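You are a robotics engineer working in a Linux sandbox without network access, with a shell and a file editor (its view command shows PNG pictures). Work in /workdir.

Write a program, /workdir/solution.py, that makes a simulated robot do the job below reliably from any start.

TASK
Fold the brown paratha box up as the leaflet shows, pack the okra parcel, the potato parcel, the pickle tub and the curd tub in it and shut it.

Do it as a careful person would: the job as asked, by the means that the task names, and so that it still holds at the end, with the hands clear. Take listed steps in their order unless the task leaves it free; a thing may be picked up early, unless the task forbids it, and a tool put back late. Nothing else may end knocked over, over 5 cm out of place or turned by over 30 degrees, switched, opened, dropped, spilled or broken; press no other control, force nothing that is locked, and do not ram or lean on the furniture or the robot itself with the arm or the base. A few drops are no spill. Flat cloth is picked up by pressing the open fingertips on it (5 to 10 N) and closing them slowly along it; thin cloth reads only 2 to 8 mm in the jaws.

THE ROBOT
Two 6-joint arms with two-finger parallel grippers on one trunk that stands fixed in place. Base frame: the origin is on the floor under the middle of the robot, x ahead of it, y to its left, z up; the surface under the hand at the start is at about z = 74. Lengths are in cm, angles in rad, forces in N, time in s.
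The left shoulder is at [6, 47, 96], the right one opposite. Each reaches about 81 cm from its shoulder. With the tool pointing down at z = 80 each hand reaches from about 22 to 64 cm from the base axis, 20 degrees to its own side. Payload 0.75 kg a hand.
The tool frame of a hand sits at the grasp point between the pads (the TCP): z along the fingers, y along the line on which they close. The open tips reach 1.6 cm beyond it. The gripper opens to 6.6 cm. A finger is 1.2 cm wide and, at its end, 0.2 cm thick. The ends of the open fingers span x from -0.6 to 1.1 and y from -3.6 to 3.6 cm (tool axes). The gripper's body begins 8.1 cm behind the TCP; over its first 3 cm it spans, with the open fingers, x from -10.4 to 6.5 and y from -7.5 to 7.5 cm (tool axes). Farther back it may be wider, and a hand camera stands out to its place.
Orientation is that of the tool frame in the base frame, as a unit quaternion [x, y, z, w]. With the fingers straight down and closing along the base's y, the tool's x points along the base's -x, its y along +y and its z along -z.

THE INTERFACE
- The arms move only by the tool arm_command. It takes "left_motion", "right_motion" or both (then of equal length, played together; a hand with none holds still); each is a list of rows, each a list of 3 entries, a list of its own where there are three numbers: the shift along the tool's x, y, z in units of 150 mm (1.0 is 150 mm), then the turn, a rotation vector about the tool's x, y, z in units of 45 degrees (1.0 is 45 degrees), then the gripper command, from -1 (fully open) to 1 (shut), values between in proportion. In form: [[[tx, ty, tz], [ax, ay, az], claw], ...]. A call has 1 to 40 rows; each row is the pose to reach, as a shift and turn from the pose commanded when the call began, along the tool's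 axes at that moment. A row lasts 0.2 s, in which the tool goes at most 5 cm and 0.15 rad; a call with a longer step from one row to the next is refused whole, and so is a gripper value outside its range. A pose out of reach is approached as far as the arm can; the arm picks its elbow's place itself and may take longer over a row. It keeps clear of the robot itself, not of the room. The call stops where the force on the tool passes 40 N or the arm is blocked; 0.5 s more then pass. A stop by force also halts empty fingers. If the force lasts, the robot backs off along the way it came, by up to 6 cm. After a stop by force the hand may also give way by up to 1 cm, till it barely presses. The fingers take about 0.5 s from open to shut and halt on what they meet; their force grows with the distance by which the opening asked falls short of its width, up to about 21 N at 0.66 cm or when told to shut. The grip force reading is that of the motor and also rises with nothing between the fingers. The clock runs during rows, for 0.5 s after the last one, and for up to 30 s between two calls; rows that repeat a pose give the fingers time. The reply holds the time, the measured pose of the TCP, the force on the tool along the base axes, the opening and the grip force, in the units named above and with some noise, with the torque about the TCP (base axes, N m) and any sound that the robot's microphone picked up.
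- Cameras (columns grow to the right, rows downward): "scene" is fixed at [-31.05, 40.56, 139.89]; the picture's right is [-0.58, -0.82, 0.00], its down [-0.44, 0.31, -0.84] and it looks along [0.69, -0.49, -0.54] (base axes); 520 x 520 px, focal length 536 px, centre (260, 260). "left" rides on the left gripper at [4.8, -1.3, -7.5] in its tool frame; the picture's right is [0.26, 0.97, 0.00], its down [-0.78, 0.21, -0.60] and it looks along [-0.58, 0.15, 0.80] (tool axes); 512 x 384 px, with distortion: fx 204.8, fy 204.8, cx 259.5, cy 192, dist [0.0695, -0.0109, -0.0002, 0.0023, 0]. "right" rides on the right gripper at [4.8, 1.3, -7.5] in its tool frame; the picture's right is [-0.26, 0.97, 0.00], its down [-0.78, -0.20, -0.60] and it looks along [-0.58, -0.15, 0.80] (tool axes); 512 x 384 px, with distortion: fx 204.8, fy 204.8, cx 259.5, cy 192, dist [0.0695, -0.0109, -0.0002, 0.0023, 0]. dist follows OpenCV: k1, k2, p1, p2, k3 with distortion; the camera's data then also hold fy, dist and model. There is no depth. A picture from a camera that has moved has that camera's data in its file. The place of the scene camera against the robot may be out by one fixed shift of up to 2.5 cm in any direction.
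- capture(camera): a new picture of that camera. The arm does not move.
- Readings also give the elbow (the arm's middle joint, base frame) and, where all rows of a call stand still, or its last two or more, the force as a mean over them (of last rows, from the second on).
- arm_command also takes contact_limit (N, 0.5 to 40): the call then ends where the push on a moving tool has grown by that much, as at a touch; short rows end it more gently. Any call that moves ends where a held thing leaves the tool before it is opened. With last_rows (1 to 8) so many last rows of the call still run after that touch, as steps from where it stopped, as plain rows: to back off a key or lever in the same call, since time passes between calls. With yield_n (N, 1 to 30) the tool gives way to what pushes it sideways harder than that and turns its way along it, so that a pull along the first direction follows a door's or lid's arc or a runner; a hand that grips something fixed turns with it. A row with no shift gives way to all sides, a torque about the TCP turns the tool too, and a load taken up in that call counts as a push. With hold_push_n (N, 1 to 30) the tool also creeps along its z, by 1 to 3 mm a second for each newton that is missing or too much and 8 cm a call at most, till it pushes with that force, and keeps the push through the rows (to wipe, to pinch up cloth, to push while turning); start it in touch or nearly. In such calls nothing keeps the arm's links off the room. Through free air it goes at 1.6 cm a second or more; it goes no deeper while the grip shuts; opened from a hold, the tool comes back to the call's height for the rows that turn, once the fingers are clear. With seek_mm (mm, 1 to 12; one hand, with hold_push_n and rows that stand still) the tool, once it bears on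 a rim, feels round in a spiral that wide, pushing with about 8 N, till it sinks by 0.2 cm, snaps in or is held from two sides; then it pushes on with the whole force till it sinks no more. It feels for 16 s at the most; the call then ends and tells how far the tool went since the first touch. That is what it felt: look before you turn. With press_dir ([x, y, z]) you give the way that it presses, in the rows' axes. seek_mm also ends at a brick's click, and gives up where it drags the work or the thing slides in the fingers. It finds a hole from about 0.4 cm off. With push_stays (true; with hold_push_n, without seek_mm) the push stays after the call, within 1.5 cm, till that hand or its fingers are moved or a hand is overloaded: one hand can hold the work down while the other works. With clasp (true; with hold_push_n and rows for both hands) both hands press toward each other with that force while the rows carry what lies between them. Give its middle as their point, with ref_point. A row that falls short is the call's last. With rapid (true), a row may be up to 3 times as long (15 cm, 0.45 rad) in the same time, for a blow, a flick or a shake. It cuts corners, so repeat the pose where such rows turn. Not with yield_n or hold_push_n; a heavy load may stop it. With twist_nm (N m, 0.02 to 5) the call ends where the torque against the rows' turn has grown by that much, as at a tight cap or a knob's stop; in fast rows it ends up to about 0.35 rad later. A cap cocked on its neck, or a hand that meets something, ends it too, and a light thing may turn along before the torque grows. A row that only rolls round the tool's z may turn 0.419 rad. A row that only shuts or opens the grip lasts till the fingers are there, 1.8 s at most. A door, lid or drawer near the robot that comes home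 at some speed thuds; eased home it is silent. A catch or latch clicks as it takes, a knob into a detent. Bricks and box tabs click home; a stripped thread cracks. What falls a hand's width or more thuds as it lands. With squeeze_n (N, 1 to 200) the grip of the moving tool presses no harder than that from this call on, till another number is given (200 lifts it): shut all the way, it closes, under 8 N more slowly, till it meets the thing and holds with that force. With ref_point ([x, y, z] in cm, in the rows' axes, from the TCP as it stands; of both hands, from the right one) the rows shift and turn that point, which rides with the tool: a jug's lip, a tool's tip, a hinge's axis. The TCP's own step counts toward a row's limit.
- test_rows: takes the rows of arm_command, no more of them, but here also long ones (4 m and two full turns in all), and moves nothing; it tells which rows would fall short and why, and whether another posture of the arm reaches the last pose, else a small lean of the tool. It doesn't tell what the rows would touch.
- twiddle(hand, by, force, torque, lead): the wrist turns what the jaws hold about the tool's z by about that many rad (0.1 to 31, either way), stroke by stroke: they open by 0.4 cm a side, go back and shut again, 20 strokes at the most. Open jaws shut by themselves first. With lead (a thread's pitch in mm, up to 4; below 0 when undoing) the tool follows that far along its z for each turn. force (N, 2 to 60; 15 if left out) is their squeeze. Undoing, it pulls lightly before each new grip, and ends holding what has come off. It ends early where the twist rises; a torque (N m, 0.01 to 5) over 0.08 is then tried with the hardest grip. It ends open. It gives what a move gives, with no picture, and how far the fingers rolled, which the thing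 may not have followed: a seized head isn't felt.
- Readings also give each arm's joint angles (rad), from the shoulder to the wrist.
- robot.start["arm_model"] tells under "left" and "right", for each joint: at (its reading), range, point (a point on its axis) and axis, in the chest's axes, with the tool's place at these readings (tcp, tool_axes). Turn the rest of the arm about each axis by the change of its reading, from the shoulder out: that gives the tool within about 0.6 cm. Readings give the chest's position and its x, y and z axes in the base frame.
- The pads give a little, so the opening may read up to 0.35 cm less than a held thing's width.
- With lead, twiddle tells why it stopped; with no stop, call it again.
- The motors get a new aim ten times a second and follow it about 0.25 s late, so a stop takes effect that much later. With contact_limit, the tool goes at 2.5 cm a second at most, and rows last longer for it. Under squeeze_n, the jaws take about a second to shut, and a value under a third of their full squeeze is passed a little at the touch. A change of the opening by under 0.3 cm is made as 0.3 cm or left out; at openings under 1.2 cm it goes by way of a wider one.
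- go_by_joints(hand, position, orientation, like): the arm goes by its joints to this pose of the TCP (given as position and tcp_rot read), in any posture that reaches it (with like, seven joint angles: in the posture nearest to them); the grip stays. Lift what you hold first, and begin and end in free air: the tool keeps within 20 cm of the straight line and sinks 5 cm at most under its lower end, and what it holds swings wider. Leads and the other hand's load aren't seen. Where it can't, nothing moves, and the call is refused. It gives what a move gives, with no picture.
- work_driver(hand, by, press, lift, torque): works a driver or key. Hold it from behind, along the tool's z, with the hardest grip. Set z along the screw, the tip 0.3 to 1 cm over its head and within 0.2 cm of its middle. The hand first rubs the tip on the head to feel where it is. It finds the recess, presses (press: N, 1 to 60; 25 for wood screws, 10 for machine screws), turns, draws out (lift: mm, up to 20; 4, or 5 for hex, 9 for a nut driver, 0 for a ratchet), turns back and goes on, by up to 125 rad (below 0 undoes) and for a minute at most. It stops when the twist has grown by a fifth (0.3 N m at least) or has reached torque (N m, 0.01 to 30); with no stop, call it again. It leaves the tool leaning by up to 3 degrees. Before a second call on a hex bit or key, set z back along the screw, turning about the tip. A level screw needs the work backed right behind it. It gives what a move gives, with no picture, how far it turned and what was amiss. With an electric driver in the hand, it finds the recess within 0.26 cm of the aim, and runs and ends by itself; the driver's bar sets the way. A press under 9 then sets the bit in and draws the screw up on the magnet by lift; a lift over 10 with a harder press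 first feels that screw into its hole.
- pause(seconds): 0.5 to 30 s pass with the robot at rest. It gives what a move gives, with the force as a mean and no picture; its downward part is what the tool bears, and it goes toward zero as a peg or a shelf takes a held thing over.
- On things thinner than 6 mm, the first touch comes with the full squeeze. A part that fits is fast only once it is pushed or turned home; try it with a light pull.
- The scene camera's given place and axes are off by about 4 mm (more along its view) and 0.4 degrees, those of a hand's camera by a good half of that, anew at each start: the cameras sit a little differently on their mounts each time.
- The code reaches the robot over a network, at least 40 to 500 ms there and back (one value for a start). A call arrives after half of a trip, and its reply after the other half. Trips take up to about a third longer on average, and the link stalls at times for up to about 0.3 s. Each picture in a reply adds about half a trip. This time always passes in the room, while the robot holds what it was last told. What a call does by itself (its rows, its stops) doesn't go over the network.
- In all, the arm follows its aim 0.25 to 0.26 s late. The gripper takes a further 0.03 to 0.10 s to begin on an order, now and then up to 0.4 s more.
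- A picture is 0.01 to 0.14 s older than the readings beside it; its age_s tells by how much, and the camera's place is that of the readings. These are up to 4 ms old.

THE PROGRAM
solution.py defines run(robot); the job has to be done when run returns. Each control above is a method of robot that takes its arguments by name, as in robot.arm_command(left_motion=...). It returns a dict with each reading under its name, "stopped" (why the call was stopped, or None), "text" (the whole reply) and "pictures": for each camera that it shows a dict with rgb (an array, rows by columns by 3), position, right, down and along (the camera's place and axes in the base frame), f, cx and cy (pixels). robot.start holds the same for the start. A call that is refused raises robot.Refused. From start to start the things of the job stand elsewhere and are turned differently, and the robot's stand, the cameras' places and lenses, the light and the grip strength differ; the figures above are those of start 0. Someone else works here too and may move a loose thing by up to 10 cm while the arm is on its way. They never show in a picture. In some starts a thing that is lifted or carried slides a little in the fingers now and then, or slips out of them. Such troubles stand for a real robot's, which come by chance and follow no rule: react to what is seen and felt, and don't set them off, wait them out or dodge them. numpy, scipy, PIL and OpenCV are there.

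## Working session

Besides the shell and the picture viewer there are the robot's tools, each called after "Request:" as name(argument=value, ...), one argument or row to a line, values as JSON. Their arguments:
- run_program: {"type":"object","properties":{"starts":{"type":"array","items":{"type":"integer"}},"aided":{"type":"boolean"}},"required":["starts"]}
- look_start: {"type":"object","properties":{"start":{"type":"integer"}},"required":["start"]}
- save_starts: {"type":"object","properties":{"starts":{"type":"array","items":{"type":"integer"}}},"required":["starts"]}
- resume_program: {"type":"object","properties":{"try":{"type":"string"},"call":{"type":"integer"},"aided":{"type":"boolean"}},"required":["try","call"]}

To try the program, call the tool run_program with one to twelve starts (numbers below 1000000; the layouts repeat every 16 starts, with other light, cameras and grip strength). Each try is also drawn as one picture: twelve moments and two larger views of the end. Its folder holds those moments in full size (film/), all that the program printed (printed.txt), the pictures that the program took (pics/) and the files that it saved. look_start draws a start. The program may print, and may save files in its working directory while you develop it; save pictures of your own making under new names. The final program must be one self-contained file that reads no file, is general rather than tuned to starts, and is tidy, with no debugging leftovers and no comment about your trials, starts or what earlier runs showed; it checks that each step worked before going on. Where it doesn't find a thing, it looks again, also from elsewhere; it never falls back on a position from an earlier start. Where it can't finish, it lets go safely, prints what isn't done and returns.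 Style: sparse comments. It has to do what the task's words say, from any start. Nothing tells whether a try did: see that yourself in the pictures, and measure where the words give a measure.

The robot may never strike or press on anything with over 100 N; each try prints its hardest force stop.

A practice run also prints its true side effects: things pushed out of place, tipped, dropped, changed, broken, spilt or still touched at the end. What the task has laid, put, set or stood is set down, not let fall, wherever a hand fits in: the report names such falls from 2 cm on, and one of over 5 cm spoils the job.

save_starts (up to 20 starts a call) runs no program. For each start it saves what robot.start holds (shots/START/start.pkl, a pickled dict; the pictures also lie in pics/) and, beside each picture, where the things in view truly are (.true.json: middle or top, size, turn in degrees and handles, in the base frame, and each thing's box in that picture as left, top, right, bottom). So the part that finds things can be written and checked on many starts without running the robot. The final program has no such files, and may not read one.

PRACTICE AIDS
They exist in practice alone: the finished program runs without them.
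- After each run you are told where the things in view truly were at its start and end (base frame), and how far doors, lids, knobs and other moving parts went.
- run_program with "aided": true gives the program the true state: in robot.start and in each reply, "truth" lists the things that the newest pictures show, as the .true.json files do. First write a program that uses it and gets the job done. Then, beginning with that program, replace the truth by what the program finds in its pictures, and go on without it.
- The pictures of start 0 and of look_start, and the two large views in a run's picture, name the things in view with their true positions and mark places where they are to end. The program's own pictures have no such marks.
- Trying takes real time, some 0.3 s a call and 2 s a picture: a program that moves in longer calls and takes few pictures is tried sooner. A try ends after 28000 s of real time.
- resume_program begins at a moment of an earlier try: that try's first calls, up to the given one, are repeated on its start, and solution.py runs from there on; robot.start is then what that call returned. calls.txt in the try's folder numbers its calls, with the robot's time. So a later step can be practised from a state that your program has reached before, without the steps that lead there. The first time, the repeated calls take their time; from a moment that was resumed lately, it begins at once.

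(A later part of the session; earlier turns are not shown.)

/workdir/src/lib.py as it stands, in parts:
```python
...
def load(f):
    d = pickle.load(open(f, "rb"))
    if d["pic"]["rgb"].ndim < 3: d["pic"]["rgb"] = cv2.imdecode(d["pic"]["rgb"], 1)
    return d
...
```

```bash
cd /workdir/src; cat works.py job.py
```

```text
def flap_edge(width, angle):
    """The outer lower edge of a raised flap: how far out from its crease and how high."""
    a = math.radians(angle)
    return vec(width * math.cos(a) + 0.1 * math.sin(a), width * math.sin(a) - 0.1 * math.cos(a) + 0.1)


class Fold(Work):
    """Overbends a flap in strokes: one fingertip holds the card down, the other finger moves the flap."""

    LEAN, tries = 48, 10

    def __init__(self, shop, name, middle, out, side, width, peak, enough, spots):
        self.name, self.middle, self.out, self.side = name, middle, out, side
        self.width, self.peak, self.enough, self.spots = width, peak, enough, spots
        self.title, self.unsure, self.shapes = "fold the " + name, {name: (0, 111)}, [{name: 20}, {name: 90}]
        self.options = list(itertools.product((0, 10, -10, 20, -20), spots))
        self.reached = self.began = 0
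        super().__init__(shop)

    def cost(self, option):
        return super().cost(option) + 0.15 * self.spots.index(option[1])

    def crease(self, card, skew, spot):
        return Crease(card, np.add(self.middle, spot * np.abs(self.out[::-1])), self.out, self.side, skew)

    def poses(self, card, *option):
        k = self.crease(card, *option)
        poses = [k.pose(0, 1, 14, 0, FULL_GAP), k.pose(1, flap_edge(self.width, self.rest())[0] + 0.3, 0.2, 0, FULL_GAP)]
        poses += [k.pose(-1, -inside, 0.2, lean, gap) for inside, lean, gap in ((1, 14, 6), (3, 24, 6), (1, 36, 5), (3, 48, 5), (4, 48, 1))]
        return [(self.hand, p, R) for p, R, _ in poses]

    def rest(self):
        return max(self.card[self.name], 0)

    def load(self):
        """How far what the flap carries stands out beyond its edge, and how high."""
        return 0.0, 0.0

    def done(self):
        return self.rest() > self.enough and (self.reached > self.peak - 9 or self.began > self.enough)

    def setback(self):
        return 0.3 * (self.rest() < self.began + 5)

    def do(self, *option):
        k, self.began = self.crease(self.card, *option), self.rest()
        rest = self.began if self.began > 3 else 0
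        inside, depth = self.take(k, rest)
        self.reached = self.bend(k, rest, inside, depth)
        springs_to = max(rest, 0.61 * (self.reached - 16))
        along, fingers = self.tip(k, -1)[0], self.rig.pose(self.hand)[1][:, 2]
        lean = math.degrees(math.atan2(fingers @ k.out, -fingers[2]))
        self.move(k.pose(-1, along, 0.3, lean, self.rig.gap(self.hand)), k.pose(-1, along, 0.5, lean, FULL_GAP), step=0.35, squeeze_n=200)
        self.move(k.pose(-1, along, 1.0, max(0, min(lean, springs_to - 80)), FULL_GAP),
                  k.pose(-1, along + 0.3, 8 + 0.6 * self.load()[1], 0, FULL_GAP))
        self.card[self.name] = springs_to

    def take(self, k, rest):
        """Sets the fingers astride the flap; tells how far inside the one stands and how deep the other has the edge."""
        rig, hand = self.rig, self.hand
        (out, depth), (overhang, rim) = flap_edge(self.width, rest), self.load()
        end = flap_edge(self.width, self.peak)
        gap = min(FULL_GAP, out + max(3.2, 0.5 - end[0] - end[1] * math.tan(math.radians(self.LEAN))))
        lean = -2.2 if depth < 0.9 else 0
        if depth + rim < 1.5:
            self.go(k.pose(1, out + 0.3, depth + 2.5, lean, gap), k.pose(1, out + 0.3, 0.45, lean, gap), within=0.08, squeeze_n=200)
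            inside = gap - out - 0.3
        else:
            far = max(out, 0.1) + overhang
            self.go(k.pose(1, far + 0.9, depth + rim + 2.5, lean, gap), k.pose(1, far + 0.9, 0.8, lean, gap), squeeze_n=200)
            self.go(k.pose(1, far - 0.2, 0.6, lean, gap), step=0.45)
            k.point = k.point + (self.tip(k, 1)[0] - far - 0.05) * k.out
            inside = rig.gap(hand) - far
        self.trim = np.zeros(3)
        for force in (4, 12):
            self.bear(k, [k.pose(-1, -inside, 0.17, lean, rig.gap(hand), gap)] * 2, -force * UP)
        if lean < 0:
            lowest = self.tip(k, 1)[1]
            while lean < 1.5 and self.tip(k, 1)[1] < lowest + 0.012:
                lowest, lean = min(lowest, self.tip(k, 1)[1]), lean + 0.25
                self.bear(k, [k.pose(-1, -inside, 0.17, lean, rig.gap(hand), gap)], -16 * UP)
        if depth < 1.5:
            self.bear(k, [k.pose(-1, -inside, 0.17, lean, inside + out, inside + out - 0.6)] * 3, -18 * UP, squeeze_n=9)
            k.point = k.point + (self.tip(k, 1)[0] - out + 0.05) * k.out
        if self.tip(k, -1)[1] > 0.9:
            raise Balked
        return -self.tip(k, -1)[0], depth - self.tip(k, 1)[1]

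    def bend(self, k, rest, inside, depth):
        """Leans the hand inwards and closes it as the flap goes over; tells the angle reached."""
        gentle = inside < 2.0
        steps = []
        for angle in np.arange(rest + 3, (min(self.peak, 40 + 25 * inside) if gentle else self.peak) + 1, 3.0):
            reach = flap_edge(self.width, angle) + (inside, -0.17)
            span, slope = np.linalg.norm(reach), math.degrees(math.atan2(reach[1], reach[0]))
            lean = max(slope - math.degrees(math.asin(min(1, depth / span))), angle - 80, 0)
            if lean > self.LEAN and angle - self.LEAN < 42:
                break
            lean = min(lean, self.LEAN)
            gap = span * math.cos(math.radians(slope - lean))
            if angle > 90 + lean:
                gap = (inside * math.sin(math.radians(angle)) + 0.17) / math.sin(math.radians(angle - lean))
            steps.append((angle, k.pose(-1, -inside, 0.17, lean, gap, max(0.01, gap - (0.8 if gentle else 0.35)))))
        reached = rest
        for i in range(0, len(steps), 4):
            angles, ways = zip(*steps[i:i + 4])
            if not self.bear(k, ways, -26 * UP - 4 * k.out, 0.5, squeeze_n=10 if rest < 3 else 12 if gentle else 200):
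                break
            reached = angles[-1]
        return reached


class FrontWall(Fold):
    """Raises the front wall, with its inner wall already bent, far enough for a finger to get under it."""

    def __init__(self, shop):
        super().__init__(shop, "front wall", (0, 9.95), (0, 1), -1, 5.72, 92, 38, (-2, 0, 2))
        self.unsure = {"front wall": (0, 90), "inner wall": (40, 110)}
        self.shapes = [{}]

    def load(self):
        return max(0, 5.1 * math.cos(math.radians(self.rest() + self.card["wall top"] + self.card["inner wall"] + 2))), 5.1

    def done(self):
        return self.rest() > self.enough


class Ear(Work):
    """Turns an ear in: one fingertip stands inside the corner, the other sweeps round it."""

    ANCHOR, PEAK = vec(-2.3, -2.6), 135
    options = [(0, 1), (0, -1)]

    def __init__(self, shop, sx, sy):
        self.signs = vec(sx, sy)
        self.name = "%s %s ear" % ("left" if sx > 0 else "right", "front" if sy > 0 else "back")
        self.title, self.unsure = "turn in the " + self.name, {self.name: (0, 111)}
        super().__init__(shop)

    def cost(self, option):
        return super().cost(option) + 0.5 * (option[1] < 0)

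    def pose(self, card, way, anchor, finger, height):
        span = np.subtract(finger, anchor)
        k = Crease(card, self.signs * np.add(anchor, (9.6, 9.7)), self.signs * unit(span), -way * self.signs[1])
        return k, k.pose(-1, 0, height, 4, min(FULL_GAP, np.linalg.norm(span)))

    def sweep(self, angle):
        clear = 0.85 - 0.75 * min(1, angle / 110)
        return (3.0 + 0.6 * angle / self.PEAK) * polar(angle + 90) + clear * polar(angle)

    def poses(self, card, _, way):
        stations = [((2.7, 1.8), 14), ((2.7, 1.8), 0.2)] + [(self.sweep(angle), 0.2) for angle in (0, 70, self.PEAK)]
        return [(self.hand, *self.pose(card, way, self.ANCHOR, *station)[1][:2]) for station in stations]

    def done(self):
        return self.card[self.name] > 55

    def do(self, _, way):
        def pose(finger, height, anchor=self.ANCHOR):
            return self.pose(self.card, way, anchor, finger, height)

        self.go(*(pose((2.7, 1.8), height, (-1.9, -2.9))[1] for height in (7, 1.0)), squeeze_n=200)
        k, down = pose((1.6, 2.7), 0.17)
        self.trim = np.zeros(3)
        self.bear(k, [pose((1.6, 2.7), 0.6)[1], down], -4 * UP)
        self.bear(k, [down] * 2, -14 * UP)
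        steps = [pose(self.sweep(angle), 0.17) for angle in range(0, self.PEAK + 1, 15)]
        for i in range(0, len(steps), 2):
            self.bear(steps[i][0], [step[1] for step in steps[i:i + 2]], -18 * UP, 0.5)
        k, eased = pose((-1.2, 3.5), 0.17)
        self.bear(k, [eased], -6 * UP)
        self.card[self.name] = 72
        self.move(pose((-1.2, 3.5), 1)[1], pose((-1.2, 3.5), 8)[1])


class Roll(Work):
    """The right hand holds the floor down; the left raises the front wall, rolls the inner wall over and pinches
    both together. Then the right presses on their top till the tabs click."""

    hand, title = "left", "roll the front wall over and latch it"
    options = list(itertools.product((-25, -15, -33), (12, 0, 22)))
    unsure = {"front wall": (20, 99), "wall top": (0, 99), "inner wall": (40, 111)}

    def cost(self, option):
        return self.handicap[option] + abs(option[0] + 25) / 12 + abs(option[1] - 12) / 25

    @staticmethod
    def creases(card, skew, hold_skew):
        return Crease(card, (-1.5, 9.95), (0, 1), -1, skew), Crease(card, (1.5, -7.5), (1, 0), -1, hold_skew), Crease(card, (7, 9.6), (1, 0), -1)

    @staticmethod
    def under(angle, clear=0.0):
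        """The place of a fingertip that bears the front wall at this angle."""
        off = 0.1 + clear + 1.1 * max(0, math.tan(math.radians(55 - angle)))
        return 4.6 * polar(angle) + off * polar(angle - 90) + (0, 0.1)

    @staticmethod
    def rolling(k, angle):
        """One finger behind the front wall, the other tip on the inner wall as it points down by this angle."""
        s = np.clip(angle / 60, 0, 1)
        inner = vec(0.3 - 0.75 * s, 5.75 - 0.45 * s) - 4 * polar(angle) + 0.1 * polar(angle + 90)
        lean, along = math.radians(np.interp(angle, (-15, 40, 70, 90), (33, 22, 10, 4))), 0.4 - 0.3 * s
        return k.between(vec(along, inner[1] - (along - inner[0]) * math.tan(lean)), inner, 0.2)

    def poses(self, card, *option):
        k, hold, top = self.creases(card, *option)
        left = [k.pose(1, *self.under(angle, 0.7), -35, FULL_GAP) for angle in (45, 86)] + [self.rolling(k, angle) for angle in (-15, 40, 90)]
        right = [hold.pose(0, 0, height, 0, 3) for height in (15, 0.2)] + [top.pose(0, 0, height, -30, 0) for height in (9, 5.5)]
        return [("right", p, R) for p, R, _ in right] + [("left", p, R) for p, R, _ in left]

    def done(self):
        return self.rig.clicks > 0 and self.card["front wall"] > 80

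    def follow(self, k, ways, **options):
        self.move(*[(p + self.trim, R, gap) for p, R, gap in ways], step=0.5, **options)
        self.trim = self.trim + 0.6 * np.clip((ways[-1][0] - self.rig.pose(self.hand)[0]) @ k.out, -0.4, 0.4) * k.out

    def do(self, *option):
        rig, card, shop = self.rig, self.card, self.shop
        _, hold, _ = self.creases(card, *option)
        self.go(hold.pose(0, 0, 8, 0, 3), hold.pose(0, 0, 1, 0, 3), hand="right")
        for force in (5, 20):
            self.move(*[hold.pose(0, 0, 0.2, 0, 3)] * 2, hand="right", push=-force * UP, at=hold.offset(0, 3))
        shop.fly("left", *shop.vantage("left", card.at(0, 8), card.at(-5, 23, 21)))
        if shop.track("left") < 0.5:
            raise Balked
        k, _, top = self.creases(card, *option)
        first = self.under(card["front wall"], 0.7)
        shop.fly("left", *k.pose(1, *(first + 7 * polar(55)), -35, FULL_GAP))
        self.go(k.pose(1, *first, -35, FULL_GAP), step=2, squeeze_n=200)
        self.trim = np.zeros(3)
        for angles in (np.linspace(min(card["front wall"], 70), 70, 4), (75, 80), (83,), (85,), (86,)):
            self.follow(k, [k.pose(1, *self.under(angle), -35, FULL_GAP) for angle in angles])
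        self.follow(k, [k.pose(1, *self.under(86), -35, 4.5)] * 2)
        for angles in np.split(np.arange(-15, 91, 5), (1, 2, 3, 4, 5, 7, 9, 12, 15, 18, 21)):
            self.follow(k, [self.rolling(k, angle) for angle in angles], push=-3 * UP)
            if rig.force("left")[2] > 24:
                raise Balked
        self.move(*[k.pose(1, 0.1, 1.0, -1, 0.65, 0)] * 3, squeeze_n=7)
        self.latch(top)
        rig.grip("left", 3, squeeze_n=200)
        self.move(k.pose(0, -0.2, 9, -10, 3))
        rig.park("left", shop.over)
        for name in self.unsure if rig.clicks else ():
            card[name] = 90

    def latch(self, top):
        p, R = self.rig.goal("right")
        self.move((p + 9 * UP, R), hand="right")
        self.go(top.pose(0, 0, 9, -30, 0), top.pose(0, 0, 6.4, -30, 0), hand="right", within=0.08)
        for force in (3, 12, 20, 27, 33, 38, 44, 50, 50):
            self.rig.move("right", *[top.pose(0, 0, 5.5, -30, 0)] * 2, push=-force * UP)
            if self.rig.clicks > 1:
                break
        self.move(top.pose(0, 0, 9, -30, 0), hand="right")


class Held(Work):
    """A step for which the left hand holds the box by its front wall."""

    def holding(self, card, skew, height, gap=2.2):
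        return Crease(card, (-2.5, 9.72), (0, 1), -1, skew).pose(0, 0, height, 0, gap)

    def cost(self, option):
        return self.handicap[option] + abs(option[0] + 20) / 25

    def poses(self, card, skew, *option):
        look = Crease(card, (-5, -14), (0, -1), 1).pose(0, 0, 17, 0, 0)
        return ([("right", p, R) for p, R, _ in [look] + self.reaching(card, *option)]
                + [("left", *self.holding(card, skew, height)[:2]) for height in (11, 2.5)])

    def do(self, skew, *option):
        rig, shop = self.rig, self.shop
        shop.fly("left", *self.holding(self.card, skew, 11))
        for height in (7, 2.5):
            self.go(self.holding(self.card, skew, height), hand="left")
        rig.grip("left", 0, squeeze_n=200)
        if not 0.2 < rig.gap("left") < 1.2 or shop.track("right") < 0.5:
            raise Balked
        self.work(*option)
        p, R = rig.goal("left")
        rig.grip("left", 2.2)
        self.move((p + 8 * UP, R), hand="left")
        rig.park("left", shop.over)


class BackEars(Held):
    """Overbends the back ears, so that they rest out of the back wall's way."""

    title = "set the back ears square"
    options = list(itertools.product((-25, -12, -35), (-12, 0, 12), (25, 12, 0)))
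    unsure = {"left back ear": (50, 111), "right back ear": (50, 111)}

    def cost(self, option):
        return super().cost(option) + abs(option[1] + 12) / 60 + abs(option[2] - 25) / 60

    @staticmethod
    def pushing(card, sign, skew, angle, height=3.7, clear=0.0):
        normal = polar(-angle)
        x, y = 3.2 * polar(-angle - 90) + normal * (0.1 + clear + vec(0.6, 0.45))
        return Crease(card, (sign * (9.6 + x), y - 9.7), (0, -1), 1, skew).pose(0, 0, height, 0, 0)

    def reaching(self, card, *skews):
        return [self.pushing(card, sign, skew, angle) for sign, skew in zip((1, -1), skews) for angle in (70, 166)]

    def done(self):
        return min(self.card[name] for name in self.unsure) > 81

    def work(self, *skews):
        for sign, skew, name in zip((1, -1), skews, self.unsure):
            first = min(self.card[name], 70)
            self.go(*(self.pushing(self.card, sign, skew, first, height, 1) for height in (9, 3.7)))
            self.move(*(self.pushing(self.card, sign, skew, angle) for angle in (80, 95, 110, 125, 140, 155, 166)), step=0.6)
            self.card[name] = 90
            self.move(*(self.pushing(self.card, sign, skew, *way) for way in ((130,), (90,), (80, 3.7, 0.5), (80, 9, 0.5))), step=1.5)


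class BackWall(Held):
    """Takes the lid by its flap and swings it over the box, which creases the back wall."""

    title = "raise the back wall"
    options = list(itertools.product((-25, -12, -35), (0, 12, -12)))
    shapes = [{"back wall": 10}, {"back wall": 90}]
    unsure = {"back wall": (0, 60), "lid": (-30, 30), "lid flap": (40, 100)}

    def cost(self, option):
        return super().cost(option) + abs(option[1]) / 25

    @staticmethod
    def swung(card, skew, angle, gap=0, up=0.0, pull=-0.15):
        flap = (24.5 + pull) * polar(angle) + (2.4 + up) * polar(min(angle + 63, 135))
        return Crease(card, (0, -9.95), (0, -1), 1, skew).pose(0, *flap, min(angle - 27, 45), gap)

    def reaching(self, card, skew):
        return [self.swung(card, skew, angle) for angle in range(0, 104, 17)]

    def done(self):
        return lid_end(self.card)[1] > 2.2

    def work(self, skew):
        card = self.card
        first = math.degrees(math.atan2(*lid_end(card)[::-1]))
        self.shop.fly("right", *self.swung(card, skew, first, 3, 9, 0))
        self.go(self.swung(card, skew, first, 3, 0, 0), step=2)
        self.rig.grip("right", 0, squeeze_n=200)
        self.move(*(self.swung(card, skew, angle) for angle in np.linspace(first, 103, 21)))
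        self.move(*(self.swung(card, skew, angle) for angle in range(95, 29, -5)))
        self.rig.grip("right", 3)
        card["back wall"], card["lid"] = 20, -2
        self.move(self.swung(card, skew, 30, 3, 6))


def on_lid(wall, lid, distance, off=0.0):
    """A place on the lid's outside, as seen along the back wall's lower crease."""
    return 5.28 * polar(wall) + distance * polar(wall + lid) + off * polar(wall + lid - 90) + (0, 0.1)


def lid_end(card):
    return on_lid(card["back wall"], card["lid"], 19.22)


class Job:
    def __init__(self, robot):
        self.rig = Rig(robot)
        self.eyes = Eyes(self.rig)
        self.shop = None
        self.steps = [self.survey, self.sides, self.ears, self.inner_wall, self.front_wall, self.roll, self.lid_flaps,
                      self.back_ears, self.back_wall]

    def survey(self):
        views = self.eyes.calibrate()
        self.shop = Shop(self.rig, self.eyes, Room(views, self.eyes.card))

    def easiest_first(self, works):
        shop = self.shop
        while works:
            here = shop.card.place[None]
            work = max(works, key=lambda w: shop.rate(w, here)[2][0] + 3 * min(shop.room_for(w.shapes, here)[0], 0))
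            shop.carry_out(work)
            works.remove(work)

    def sides(self):
        self.easiest_first([Fold(self.shop, name + " side", (9.6 * s, 0), (s, 0), s, 5.19, 158, 77, (2, -2, -5, 5))
                            for name, s in (("left", 1), ("right", -1))])

    def ears(self):
        self.easiest_first([Ear(self.shop, sx, sy) for sx in (-1, 1) for sy in (1, -1)])

    def inner_wall(self):
        self.shop.carry_out(Fold(self.shop, "inner wall", (0, 15.375), (0, 1), -1, 5.315, 152, 65, (-2, 0, 2)))

    def front_wall(self):
        self.shop.carry_out(FrontWall(self.shop))

    def roll(self):
        self.shop.carry_out(Roll(self.shop))

    def lid_flaps(self):
        works = [Fold(self.shop, name + " lid wing", (9.24 * s, -26.5), (s, 0), s, 4.52, 174, 86, (0, 2, -2))
                 for name, s in (("left", 1), ("right", -1))]
        self.easiest_first(works + [Fold(self.shop, "lid flap", (0, -34.45), (0, -1), 1, 4.49, 120, 55, (0, 2, -2))])

    def back_ears(self):
        self.shop.carry_out(BackEars(self.shop))

    def back_wall(self):
        self.shop.carry_out(BackWall(self.shop))
```

```bash
cd /workdir/src; cat dbg.py go.sh mk.sh lib.py lg.py t2.py t4.py; cat ../dev/lg.sh; ls ../runs | tail -30; ls ../dev
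```

```text
import sys, types, pickle, os, time as _time, traceback
np.set_printoptions(precision=2, suppress=True, linewidth=250)
_log = open("log.txt", "w", buffering=1)
def log(*a):
    print(*a, file=_log)
_STD = ("stops so far", "time", "left_", "right_", "left j", "right j", "chest")
_short = lambda k: "".join(w[0] for w in k.split())
class Spy:
    def __init__(s, robot):
        s.robot, s.start, s.Refused, s.calls, s.truth, s.rig, s.unsure = robot, robot.start, robot.Refused, 0, {}, None, ()
        s.take(robot.start)
    def take(s, r):
        for t in r.get("truth") or []:
            s.truth[t["name"].replace("brown paratha box ", "")] = dict(t, call=s.calls)
    def brief(s):
        b = s.truth.get("brown paratha box")
        if not b: return ""
        return "| %s %.0f %s " % (b["centre"], (b["yaw"] % 360) - 180, b["tilt"] or "") + " ".join("%s=%.0f" % (_short(k), t["now"]) for k, t in sorted(s.truth.items()) if "now" in t and abs(t["now"]) > 0.9 and t["call"] == s.calls)
    def __getattr__(s, name):
        def call(**kw):
            r = getattr(s.robot, name)(**kw)
            s.calls += 1; s.take(r)
            if name == "arm_command" and s.rig:
                rig = s.rig; rig.reading = r
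                h = "left" if "left_motion" in kw else "right"
                extra = [l[:110] for l in r["text"].split("\n") if not l.startswith(_STD)]
                p, R = rig.pose(h); g, G = rig.goal(h)
                log(s.calls, "t%.1f" % r["time"], h[0], len(kw[h + "_motion"]), "at", p, "err", p - g, np.degrees(rotvec(R @ G.T)).round(1), "F", rig.force(h), "gap", rig.gap(h), r[h + "_finger_force"], *extra, s.brief())
            return r
        return call
SPY = None
def after(cls, name):
    def deco(f):
        old = getattr(cls, name)
        def new(self, *a, **k):
            out = old(self, *a, **k); f(self, out, *a, **k); return out
        setattr(cls, name, new)
    return deco
def before(cls, name):
    def deco(f):
        old = getattr(cls, name)
        def new(self, *a, **k):
            f(self, *a, **k); return old(self, *a, **k)
        setattr(cls, name, new)
    return deco
def true_state(card):
    T = SPY.truth; s = card.state.copy()
    if "brown paratha box" not in T: return s
    b = T["brown paratha box"]
    s[:2] = b["centre"][:2]; s[5] = wrap(math.radians(b["yaw"] + 180))
    for n in card.NAMES[1:]:
        if n in T: s[card.index(n)] = math.radians(T[n].get("now", 0))
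    return s
def compare(card, *tag):
    s = true_state(card); e = card.state - s
    log("SEE", SPY.calls, *tag, card.state[:2], "%.0f" % math.degrees(card.heading), "err", e[:2], "%.1f" % math.degrees(wrap(e[5])),
        " ".join("%s=%.0f/%.0f" % (_short(n), card[n], math.degrees(s[card.index(n)])) for n in card.NAMES[1:] if abs(wrap(e[card.index(n)])) > 0.09 or n in getattr(SPY, "unsure", ())))
@after(Rig, "__init__")
def _(rig, out, robot): SPY.rig = rig
@after(Rig, "look")
def _(rig, pic, camera):
    ok, jpg = cv2.imencode(".png", np.asarray(pic["rgb"], np.uint8))
    pickle.dump(dict(pic=dict(pic, rgb=jpg), truth=SPY.truth, error={h: a.error for h, a in rig.arms.items()}, state=SPY.eyes.card.state.copy(), tints=SPY.eyes.tints[camera].astype(np.float32) if camera in HANDS else None), open("p%04d.pkl" % SPY.calls, "wb"))
@after(Eyes, "__init__")
def _(eyes, out, rig): SPY.eyes = eyes
@after(Eyes, "sighting")
def _(eyes, s, view):
    if not s: log("CAL no sighting", SPY.calls)
@after(Eyes, "adjust")
def _(eyes, ok, S):
    if not ok or len(S) > 15: log("CAL", SPY.calls, len(S), ok, "worst %.1f prior %.1f" % (max(eyes.misfits[1:]), eyes.misfits[0]))
@after(Eyes, "calibrate")
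def _(eyes, out):
    compare(eyes.card, "calibrated")
def name_of(w): return getattr(w, "title", type(w).__name__)
@after(Shop, "track")
def _(shop, share, hand):
    SPY.unsure = tuple(shop.unsure); compare(shop.card, hand[0], "share %.2f" % share)
@after(Shop, "plan")
def _(shop, plan, work):
    b, s, m = shop.rate(work, shop.card.place[None])
    log("PLAN", SPY.calls, name_of(work), "here", work.options[b[0]], "slack %.1f room %.1f" % (s[0], shop.room_for(work.shapes, shop.card.place[None])[0]), *(("->", plan[0] * (1, 1, 57.3), plan[1]) if plan else ()))
@before(Shop, "withdraw")
def _(shop): log("BALK", SPY.calls, traceback.format_exc().strip().split("\n")[-6:-2])
@after(Fold, "take")
def _(w, out, k, rest): log("TAKE", SPY.calls, w.name, "rest %.0f inside %.1f depth %.2f" % (rest, *out), "skew", k.skew)
@after(Fold, "bend")
def _(w, out, *a): log("BEND", SPY.calls, "to %.0f" % out)
def save(job, k):
    robot, job.rig.robot = job.rig.robot, None
    pickle.dump((dict(job.__dict__, steps=None), SPY.calls, SPY.truth), open("ck%d.pkl" % k, "wb"))
    job.rig.robot = robot
    log("CK", k, "call", SPY.calls, "t %.0f" % job.rig.reading["time"], "real %.0f" % (_time.time() - _T0), "next", job.steps[k].__name__ if k < len(job.steps) else "")
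_T0 = _time.time()
_m = sys.modules["sol"] = types.ModuleType("sol")
for _n, _c in list(globals().items()):
    if isinstance(_c, type) and _c.__module__ == Rig.__module__ and _c is not Rig or _c is Rig: setattr(_m, _n, _c)
for _c in vars(_m).values():
    if isinstance(_c, type): _c.__module__ = "sol"
def drive(robot, last=99, resume=None):
    global SPY
    SPY = Spy(robot); job = Job(SPY); first = 0
    if robot.start["time"] > 5:
        import glob
        for f in glob.glob("/workdir/runs/%s/ck*.pkl" % resume):
            d, calls, truth = pickle.load(open(f, "rb"))
            if abs(d["rig"].reading["time"] - robot.start["time"]) < 6 and np.abs(d["rig"].joints("right") - job.rig.joints("right")).max() < 0.01:
                first = int(re.search(r"ck(\d+)", f)[1]); job.__dict__.update(d, steps=job.steps)
                job.rig.robot, job.rig.reading, SPY.calls, SPY.rig, SPY.eyes = SPY, robot.start, calls, job.rig, job.eyes
                SPY.truth = dict(truth, **SPY.truth); break
        else: log("FAIL no checkpoint"); return
    try:
        for k in range(first, min(last, len(job.steps))):
            job.steps[k](); save(job, k + 1)
        log("END ok")
    except Exception as e:
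        log("FAIL", SPY.calls, repr(e)); log(traceback.format_exc())
#!/bin/bash
# go.sh [last step] [resume glob]
cd /workdir/src
printf 'def run(robot):\n    drive(robot, %s, "%s")\n' "${1:-99}" "$2" > /tmp/runner.py
./mk.sh $(ls kin.py rig.py see.py eyes.py room.py shop.py works.py items.py pack.py job.py -U 2>/dev/null) dbg.py /tmp/runner.py
#!/bin/bash
cd /workdir/src; cat "$@" > ../solution.py; python3 -m py_compile ../solution.py
"""Offline harness."""
import os, sys, pickle, glob, time, json
D = os.path.dirname(os.path.abspath(__file__))
for _f in os.environ.get("PARTS", "kin.py rig.py see.py eyes.py room.py shop.py works.py items.py pack.py job.py").split():
    if os.path.exists(f"{D}/{_f}"): exec(compile(open(f"{D}/{_f}").read(), _f, "exec"))
np.set_printoptions(precision=2, suppress=True, linewidth=200)
def start(i): return pickle.load(open(f"/workdir/shots/{i % 16}/start.pkl", "rb"))
class Fake:
    def __init__(s, i): s.start = start(i)
def load(f):
    d = pickle.load(open(f, "rb"))
    if d["pic"]["rgb"].ndim < 3: d["pic"]["rgb"] = cv2.imdecode(d["pic"]["rgb"], 1)
    return d
def true_state(card, T):
    b = T["brown paratha box"]; s = np.zeros(len(card.state))
    s[:2] = b["centre"][:2]; s[5] = wrap(math.radians(b["yaw"] + 180))
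    for n in card.NAMES[1:]:
        if n in T: s[card.index(n)] = math.radians(T[n].get("now", 0))
    return s
def replay(run, i, last=20):
    fs = sorted(glob.glob(f"/workdir/runs/{run:03d}_start{i}/p*.pkl"))[:last]
    ds = [load(f) for f in fs]
    rig = Rig(Fake(i)); E = Eyes(rig)
    for h in HANDS: rig.arms[h].error = ds[-1]["error"][h]
    E.card.state = ds[-1]["state"]
    V = [View(d["pic"], rig.arms[d["pic"]["camera"]], E.tints[d["pic"]["camera"]]) for d in ds if d["pic"]["camera"] in HANDS]
    return rig, E, V, ds[-1]["truth"]
def view_of(f, i):
    d = load(f); h = d["pic"]["camera"]; arm = Arm(h, start(i)); arm.error = d["error"][h]
    return View(d["pic"], arm, d["tints"].astype(float)), d
def draw(card, view, state=None, scale=1.5, extra=()):
    im = cv2.resize(view.rgb[:, :, ::-1] * (0.6 + 0.4 * view.clear[..., None]), None, fx=scale, fy=scale, interpolation=cv2.INTER_CUBIC).clip(0, 255).astype(np.uint8)
    for s, col in [(card.state if state is None else state, (0, 255, 0))] + [(e, (0, 0, 255)) for e in extra]:
        for q in card.outline_in(view, s)[1]: cv2.circle(im, tuple(int(v) for v in np.round((q + .5) * scale - .5)), 1, col, -1)
    return im[::-1, ::-1].copy()
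def sheet(ims, cols, out="/workdir/v/m.png"):
    ims = list(ims) + [ims[0] * 0] * (-len(ims) % cols)
    cv2.imwrite(out, np.vstack([np.hstack(ims[i:i + cols]) for i in range(0, len(ims), cols)]))
#!/usr/bin/env python3
"""lg.py run start from to [angles regex]: compact call log in the box frame"""
import sys,re,glob,math,numpy as np
d=glob.glob("/workdir/runs/%03d_start%s"%(int(sys.argv[1]),sys.argv[2]))[0]
a,b=int(sys.argv[3]),int(sys.argv[4]); keep=sys.argv[5].split(",") if len(sys.argv)>5 else None
num=lambda s:np.array([float(v) for v in re.findall(r"-?\d+\.?\d*(?:e-?\d+)?",s)])
for l in open(d+"/log.txt"):
    l=re.sub(r"  +"," ",l.strip())
    m=re.match(r"(\d+) t([\d.]+) (\w) (\d+) at \[(.*?)\] err \[(.*?)\] \[(.*?)\] F \[(.*?)\] gap (\S+) (\S+) ?(.*?)(?:\| \[(.*?)\] (\S+) (.*))?$",l)
    if m:
        n=int(m[1])
        if not a<=n<=b: continue
        c=num(m[12]) if m[12] else np.array([0,0,74]); h=math.radians(float(m[13] or 0)); B=np.array([[math.cos(h),math.sin(h),0],[-math.sin(h),math.cos(h),0],[0,0,1]])
        p=B@(num(m[5])-(c[0],c[1],74)); e=B@num(m[6]); F=B@num(m[8])
        ang=" ".join(w for w in (m[14] or "").split() if keep is None or w.split("=")[0] in keep or "=" not in w)
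        ex=re.sub(r"stopped in row (\d+) \(.*?\): the (held|force|push|\w+).*",r"STOP\1:\2",m[11])
        f=lambda v,k:",".join("%.*f"%(k,x) for x in v)
        print(n,m[3]+m[4],f(p,1),"e"+f(e,1),"F"+f(F,0),"g%s/%.0f"%(m[9],float(m[10])),ex[:40],"|",f(c[:2],1),m[13],ang)
    else:
        m=re.match(r"[A-Z]+ (\d+)",l)
        if m and a<=int(m[1])<=b: print(l[:150])
from lib import *
ims=[]
for i in (0,2,3,4,5,7,8,13):
    r,E,V,T=replay(63,i)
    t=time.time(); room=Room(V,E.card); print(i,room.edge,room.box_slack(E.card.rim()),time.time()-t)
    pickle.dump((room.edge,room.distance,E.card.state,{h:a.error for h,a in r.arms.items()}),open(f'/tmp/room{i}.pkl','wb'))
    im=np.stack([np.clip(room.distance*12,0,255),np.where(room.distance>0,100,0),np.clip(-room.distance*30+100*(room.distance<0),0,255)],-1).astype(np.uint8)
    im[int(room.edge)]=255
    im=cv2.resize(im,None,fx=2,fy=2,interpolation=0)
    for p in E.card.rim(): cv2.circle(im,(int(2*p[1]+201),int(2*p[0]+1)),0,(0,255,255))
    ims.append(im[::-1,::-1])
sheet(ims,4)
import os; os.environ["PARTS"]="kin.py rig.py see.py eyes.py room.py shop.py works.py items.py pack.py job.py"
from lib import *
def fake(self, work):
    t=time.time(); plan=self.plan(work); out=""
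    if plan:
        self.card.state[[0,1,5]]=plan[0]; out="-> %s %s"%(np.round(plan[0]*(1,1,57.3)).astype(int),plan[1])
    b,s,m=self.rate(work,self.card.place[None]); room=self.room_for(work.shapes,self.card.place[None])[0]
    if plan or s[0]<0.3 or room<0 or '-v' in sys.argv: print("   ",work.title[-22:],out,work.options[b[0]],"slack %.1f room %.1f  %.1fs"%(s[0],room,time.time()-t), "!!!" if min(s[0],room)<0 else "")
    c=self.card
    if isinstance(work,FrontWall): c[work.name]=47
    elif isinstance(work,Fold): c[work.name]=0.61*(work.peak-16)
    elif isinstance(work,Ear): c[work.name]=73
    elif isinstance(work,BackWall): c["back wall"]=20
    else:
        for n in work.unsure: c[n]=90
Shop.carry_out=fake
for i in map(int,sys.argv[1].split(',')):
    J=Job(Fake(i)); room=Room.__new__(Room); room.edge,room.distance,J.eyes.card.state,err=pickle.load(open(f'/tmp/room{i}.pkl','rb'))
    for h in HANDS: J.rig.arms[h].error=err[h]
    J.shop=Shop(J.rig,J.eyes,room); print(i,J.eyes.card.place*(1,1,57.3))
    for s in J.steps[1:]: s()
#!/bin/bash
d=$(ls -d /workdir/runs/*/ | tail -${2:-1} | head -1); echo $d
sed -e 's/  */ /g' -e 's/\[ /[/g' -e 's/ \]/]/g' $d/log.txt | grep -E "${1:-.}" | cut -c1-${W:-220}
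042_start1
043_start1
044_start1
045_start1
046_start1
047_start1
048_start1
049_start1
050_start1
051_start1
052_start1
053_start1
054_start1
055_start1
056_start1
057_start1
058_start1
059_start1
060_start1
061_start1
062_start1
063_start0
063_start13
063_start2
063_start3
063_start4
063_start5
063_start7
063_start8
064_start1
base0.py
bundle.py
cal1.pkl
cal1.py
cal2.pkl
cal2.py
cal3.py
carry.py
crease.py
dbg.py
e1.py
e10.py
e11.py
e12.py
e13.py
e14.py
e15.py
e16.py
e17.py
e18.py
e19.py
e2.py
e20.py
e21.py
e22.py
e23.py
e24.py
e25.py
e26.py
e27.py
e28.py
e29.py
e3.py
e30.py
e31.py
e32.py
e33.py
e34.py
e35.py
e36.py
e37.py
e38.py
e4.py
e5.py
e6.py
e7.py
e8.py
e9.py
eyes.py
fing.py
fold.py
fr.py
fr2.py
geo.py
kin.py
lg.sh
lib.py
lidnote.py
lidp.py
mk.sh
mont.py
rig.py
see.py
t1.py
t10.py
t11.py
t12.py
t13.py
t14.py
t2.py
t3.py
t4.py
t5.py
t6.py
t7.py
t8.py
t9.py
top.py
top2.py
```

```bash
cd /workdir/dev; cat carry.py; echo ------; cat e31.py; echo ------; cat e37.py; echo -----; cat e38.py; echo -----; cat lidp.py; echo ----; cat lidnote.py
```

```text
def grasp(yaw, skew):
    return rot_z(math.radians(yaw)) @ DOWN @ rot_y(math.radians(-skew))
def carry(r, h, src, yaw0, dst, yaw1, skew=0):
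    R = grasp(yaw0, skew); R1 = grasp(yaw1, skew)
    p, p1 = src + 2.3 * UP, dst + 2.4 * UP
    log("T carry", r.posture(h, p, R), r.posture(h, p1, R1))
    r.travel(h, p + 9 * UP, R, 6.2)
    r.go(h, (p + 4 * UP, R)); r.go(h, (p, R), step=1.5)
    r.grip(h, 0, squeeze_n=5); r.grip(h, 0)
    width = r.gap(h)
    r.move(h, (p + 8 * UP, R), carrying=True)
    r.go(h, (p1 + 8 * UP, R1), carrying=True)
    r.go(h, (p1 + 3 * UP, R1), carrying=True); r.go(h, (p1, R1), step=1.0, carrying=True)
    r.grip(h, width + 0.7)
    r.move(h, (p1 + 9 * UP, R1))
    log("T width", width)
------
def run(robot):
    r, E = setup(robot, "054_start1"); card = E.card; h = "right"
    F = Folder(r, h); r.park("left")
    r.travel(h, *Crease(r, h, card.at(9.6, 0), card.towards(1, 0), 1).pose(0, 0, 12, 0, 5))
    place(r, F, 31, -28, 0)
    r.state(); c, B = r.box()
    for name, slot, yaw in (("pickle tub", (3.7, 5.5), 90), ("curd tub", (-3.7, 5.5), 90), ("okra parcel", (0, -5.8), 0), ("potato parcel", (0, 0.05), 0)):
        t = r.truth[name]; lift = 0.45 * UP
        if "parcel" in name:
            r.travel(h, (30, -35, 95), DOWN)
            carry(r, "left", vec(*t["centre"][:2], 74.4), t["yaw"] - 90, vec(28.5, -6, 74), 0)
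            r.state("left"); r.park("left"); t = r.truth[name]
            carry(r, h, vec(*t["centre"][:2], 74) + lift, t["yaw"] % 180 - 90, c + B @ vec(*slot, 0.2) + lift, 0)
        else:
            carry(r, h, vec(*t["centre"][:2], 74.4), 45, c + B @ vec(*slot, 0.2), yaw, 20)
        r.state("right")
        log("T", name, B.T @ (r.truth[name]["centre"] - c), r.truth[name]["yaw"], r.truth[name]["tilt"])
    r.state("scene")
------
def run(robot):
    r, E = setup(robot, "060_start1"); card = E.card; h = "right"
    F = Folder(r, h); Crease.note = lid_note
    k, on_lid, tuck = lidfuncs(r, card)
    def held(theta, gap, up=0, pull=0):
        a, f = math.radians(theta), math.radians(theta + min(63, 63 + 72 - theta))
        return k.pose(0, *((24.5 + pull) * vec(math.cos(a), math.sin(a)) + (2.4 + up) * vec(math.cos(f), math.sin(f))), min(theta - 27, 45), gap)
    for a in (85, 95, 103):
        r.move(h, *[held(a - s, 0, pull=-0.2) for s in (5, 0)]); k.note()
    r.move(h, *[held(a, 0, pull=-0.2) for a in range(95, 29, -5)]); k.note()
    r.grip(h, 3); r.move(h, held(30, 3, 6)); k.note()
    p, R = r.goal("left"); r.grip("left", 2.2); r.move("left", (p + 9 * UP, R)); r.park("left")
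    r.travel(h, card.at(9.6, -10, 28), DOWN)
    r.travel(h, *Crease(r, h, card.at(9.6, 0), card.towards(1, 0), 1).pose(0, 0, 12, 0, 5))
    place(r, F, 31, -28, 0)
    r.state(); c, B = r.box()
    for name, slot, yaw in (("pickle tub", (3.7, 5.5), 90), ("curd tub", (-3.7, 5.5), 90), ("okra parcel", (0, -5.8), 0), ("potato parcel", (0, 0.05), 0)):
        t = r.truth[name]; lift = 0.45 * UP
        if "parcel" in name:
            r.travel(h, (35, -25, 100), DOWN)
            carry(r, "left", vec(*t["centre"][:2], 74.4), t["yaw"] - 90, vec(28.5, -6, 74), 0)
            r.state("left"); r.park("left"); t = r.truth[name]
            carry(r, h, vec(*t["centre"][:2], 74) + lift, t["yaw"] % 180 - 90, c + B @ vec(*slot, 0.2) + lift, 0)
        else:
            carry(r, h, vec(*t["centre"][:2], 74.4), 45, c + B @ vec(*slot, 0.2), yaw, 20)
        r.state("right")
        log("T", name, B.T @ (r.truth[name]["centre"] - c), r.truth[name]["yaw"], r.truth[name]["tilt"])
    r.state("scene"); card.state = true_state(r, card); log("T packed at", r.calls)
    k, on_lid, tuck = lidfuncs(r, card)
    r.travel(h, card.at(0, -10, 30), DOWN, 0)
    r.travel(h, *k.pose(0, 28, 24, -50, 0))
    r.go(h, k.pose(0, 30, 14, -50, 0), k.pose(0, 29, 3, -50, 0), k.pose(0, 21, 1.5, -50, 0), squeeze_n=200); k.note()
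    r.move(h, *[on_lid(w, l, d, -50 + max(0, w + l - 125) * 0.6) for w, l, d in ((25, 10, 16), (45, 14, 14), (65, 16, 11), (80, 18, 9), (90, 20, 8), (90, 35, 9), (90, 50, 12), (90, 62, 14.5))], step=1.5); k.note()
    r.move(h, on_lid(90, 62, 14.5, -34, 3), on_lid(90, 62, 14.5, -34, 6.6), step=0.8); k.note()
    r.go(h, on_lid(90, 66, 14.5, -10, 6.6), on_lid(90, 70, 14.5, 8, 6.6), step=0.8); k.note()
    for l, f in ((70, 85), (70, 100), (70, 115), (75, 115), (80, 115), (81, 100)):
        r.move(h, tuck(l, f), step=0.5); k.note()
    r.move(h, on_lid(90, 82, 14.5, 12, 5.6), on_lid(90, 82, 14.5, -8, 5.6), step=0.8); k.note()
    r.move(h, on_lid(90, 85, 14.5, -5, 3), on_lid(90, 90, 15, 0, 3), step=0.6); k.note()
    r.move(h, on_lid(90, 90, 15, 0, 3), on_lid(90, 90, 15, 0, 3), push=-8 * UP); k.note()
    r.move(h, on_lid(90, 90, 15, 0, 3, 2), on_lid(90, 90, 15, 0, 3, 10), step=1); k.note()
    r.robot.pause(seconds=20); k.note()
-----
def run(robot):
    r, E = setup(robot, "061_start1"); card = E.card; h = "right"
    F = Folder(r, h); Crease.note = lid_note
    k, on_lid, tuck = lidfuncs(r, card); k.note()
    r.move(h, on_lid(90, 62, 14.5, -34, 0), on_lid(90, 62, 14.5, -34, 3), on_lid(90, 62, 14.5, -34, 6.6), step=0.8); k.note()
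    card.state = true_state(r, card); k, on_lid, tuck = lidfuncs(r, card)
    r.go(h, on_lid(90, 62, 14.5, -34, 6.6)); r.look("right", "lid62")
    r.go(h, on_lid(90, 66, 14.5, -10, 6.6), on_lid(90, 70, 14.5, 5, 6.6), step=0.8); k.note()
    for l, f in ((70, 75), (70, 90), (70, 105), (70, 113), (75, 113), (80, 113), (81, 100)):
        r.move(h, tuck(l, f), step=0.5); k.note()
    r.move(h, on_lid(90, 82, 14.5, 12, 5.6), on_lid(90, 82, 14.5, -8, 5.6), step=0.8); k.note()
    r.move(h, on_lid(90, 85, 14.5, -5, 3), on_lid(90, 90, 15, 0, 3), step=0.6); k.note()
    r.move(h, on_lid(90, 90, 15, 0, 3), on_lid(90, 90, 15, 0, 3), push=-8 * UP); k.note()
    r.move(h, on_lid(90, 90, 15, 0, 3, 2), on_lid(90, 90, 15, 0, 3, 10), step=1); k.note()
    r.robot.pause(seconds=20); k.note()
-----
def lidfuncs(r, card, h="right"):
    k = Crease(r, h, card.at(0, -9.95), card.towards(0, -1), 1)
    def on_lid(w, l, d, lean, gap=0, off=0.15):
        a, b = math.radians(w), math.radians(w + l)
        p = 5.28 * vec(math.cos(a), math.sin(a)) + d * vec(math.cos(b), math.sin(b)) + off * vec(math.sin(b), -math.cos(b)) + (0, 0.1)
        return k.pose(1, *p, lean, gap)
    def tuck(l, f, depth=3.2, back=4.7):
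        along, down = back + depth * math.cos(math.radians(f)) + 0.1, depth * math.sin(math.radians(f)) + 0.2
        return on_lid(90, l, 19.22 - back, math.degrees(math.atan2(down, along)) + l - 90, math.hypot(along, down))
    return k, on_lid, tuck
----
def lid_note(k, look=True):
    r = k.rig
    extra = [l for l in r.reading["text"].split("\n") if not l.startswith(_STD)]
    if look: r.look("scene")
    b = r.truth["brown paratha box"]; c, B = r.box()
    d = B.T @ (r.truth["lid"]["pivot"] - c)
    log("T", r.calls, vec(*k.tip(-1)), vec(*k.tip(1)), "L%.0f" % k.lean(), "g", r.gap(k.hand), "w,l,f", [round(math.degrees(math.atan2(d[2] - .1, -9.95 - d[1])))] + [round(now(r, n)) for n in ("lid", "lid flap")], "wings,ears", [round(now(r, n)) for n in ("left lid wing", "right lid wing", "left back ear", "right back ear")], r.force(k.hand).round().astype(int), b["centre"][:2], b["yaw"], b["tilt"] or "", *extra)
```

```bash
cd /workdir; for r in 055 056 057 058 059 060 061 062; do echo $r $(ls runs/${r}_start1 | head -20 | tr '\n' ' '); done; python3 - <<'EOF'
import pickle,glob
d=pickle.load(open(sorted(glob.glob('/workdir/runs/064_start1/p*.pkl'))[-1],'rb'))
for k,t in d['truth'].items():
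    if 'now' not in t: print(k,t)
EOF
```

```text
055 calls.txt film film.png log.txt p656.pkl p659.pkl p671.pkl p689.pkl p707.pkl p721.pkl p741.pkl p759.pkl p781.pkl p782.pkl pics printed.txt solution.py trace.pkl
056 calls.txt film film.png log.txt p781.pkl p785.pkl p787.pkl p789.pkl p791.pkl p793.pkl p795.pkl p797.pkl p799.pkl p801.pkl p803.pkl p805.pkl p807.pkl p808.pkl pics printed.txt
057 calls.txt film film.png log.txt p781.pkl p786.pkl p788.pkl p792.pkl p794.pkl p796.pkl p798.pkl p800.pkl p802.pkl p804.pkl p806.pkl p808.pkl p810.pkl p812.pkl p814.pkl pics
058 calls.txt film film.png log.txt p419.pkl p423.pkl p430.pkl p432.pkl p451.pkl p452.pkl p468.pkl p469.pkl p470.pkl p472.pkl p492.pkl p493.pkl p507.pkl p508.pkl p509.pkl p511.pkl
059 calls.txt film film.png log.txt p585.pkl p589.pkl p593.pkl p595.pkl p597.pkl p599.pkl p601.pkl p603.pkl p606.pkl p608.pkl p610.pkl p612.pkl p618.pkl p626.pkl p642.pkl p659.pkl
060 calls.txt film film.png log.txt p419.pkl p423.pkl p431.pkl p433.pkl p450.pkl p451.pkl p472.pkl p473.pkl p474.pkl p476.pkl p495.pkl p496.pkl p512.pkl p513.pkl p514.pkl p516.pkl
061 calls.txt film film.png log.txt p623.pkl p625.pkl p627.pkl p629.pkl p631.pkl p634.pkl p640.pkl p648.pkl p662.pkl p680.pkl p705.pkl p722.pkl p744.pkl p761.pkl p762.pkl p767.pkl
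062 calls.txt film film.png log.txt p769.pkl p770.pkl p772.pkl p777_lid62.pkl p780.pkl p782.pkl p784.pkl p786.pkl p788.pkl p790.pkl p792.pkl p794.pkl p796.pkl p798.pkl p800.pkl p802.pkl
brown paratha box {'name': 'brown paratha box', 'centre': [38.7, -16.6, 74.1], 'size': [19.2, 19.9, 0.2], 'yaw': -175.0, 'tilt': 0, 'foot_top_z': [74.0, 74.2], 'call': 915}
okra parcel {'name': 'okra parcel', 'centre': [46.1, 9.2, 75.6], 'size': [4.4, 12.5, 2.4], 'yaw': 133.0, 'tilt': 0, 'foot_top_z': [74.4, 76.8], 'call': 915}
inside {'name': 'brown paratha box inside', 'top': [38.7, -16.7, 74.2], 'size': [16.6, 16.6], 'yaw': -175.0, 'call': 915}
potato parcel {'name': 'potato parcel', 'centre': [41.5, 14.1, 75.6], 'size': [4.4, 12.5, 2.4], 'yaw': 135.0, 'tilt': 0, 'foot_top_z': [74.4, 76.8], 'call': 915}
pickle tub {'name': 'pickle tub', 'centre': [37.4, 0.6, 75.8], 'size': [5.0, 5.0, 2.8], 'yaw': 134.0, 'tilt': 0, 'foot_top_z': [74.4, 77.2], 'call': 915}
curd tub {'name': 'curd tub', 'centre': [32.4, 5.8, 75.8], 'size': [5.0, 5.0, 2.8], 'yaw': 134.0, 'tilt': 0, 'foot_top_z': [74.4, 77.2], 'call': 915}
order tray {'name': 'order tray', 'centre': [40.3, 8.4, 74.6], 'size': [15.0, 25.0, 1.3], 'yaw': 134.0, 'tilt': 0, 'foot_top_z': [74.0, 75.3], 'call': 911}
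leaflet {'name': 'leaflet', 'centre': [65.3, -33.4, 87.3], 'size': [42.0, 19.3, 26.5], 'yaw': -89.0, 'tilt': 0, 'foot_top_z': [74.0, 100.5], 'call': 913}
okra tiffin tier {'name': 'okra tiffin tier', 'centre': [37.3, 62.5, 76.4], 'size': [9.2, 9.2, 4.8], 'yaw': -90.0, 'tilt': 0, 'foot_top_z': [74.0, 78.8], 'call': 830}
tiffin lid {'name': 'tiffin lid', 'centre': [49.6, 60.5, 75.3], 'size': [9.2, 9.2, 2.7], 'yaw': -90.0, 'tilt': 0, 'foot_top_z': [74.0, 76.7], 'call': 692}
```

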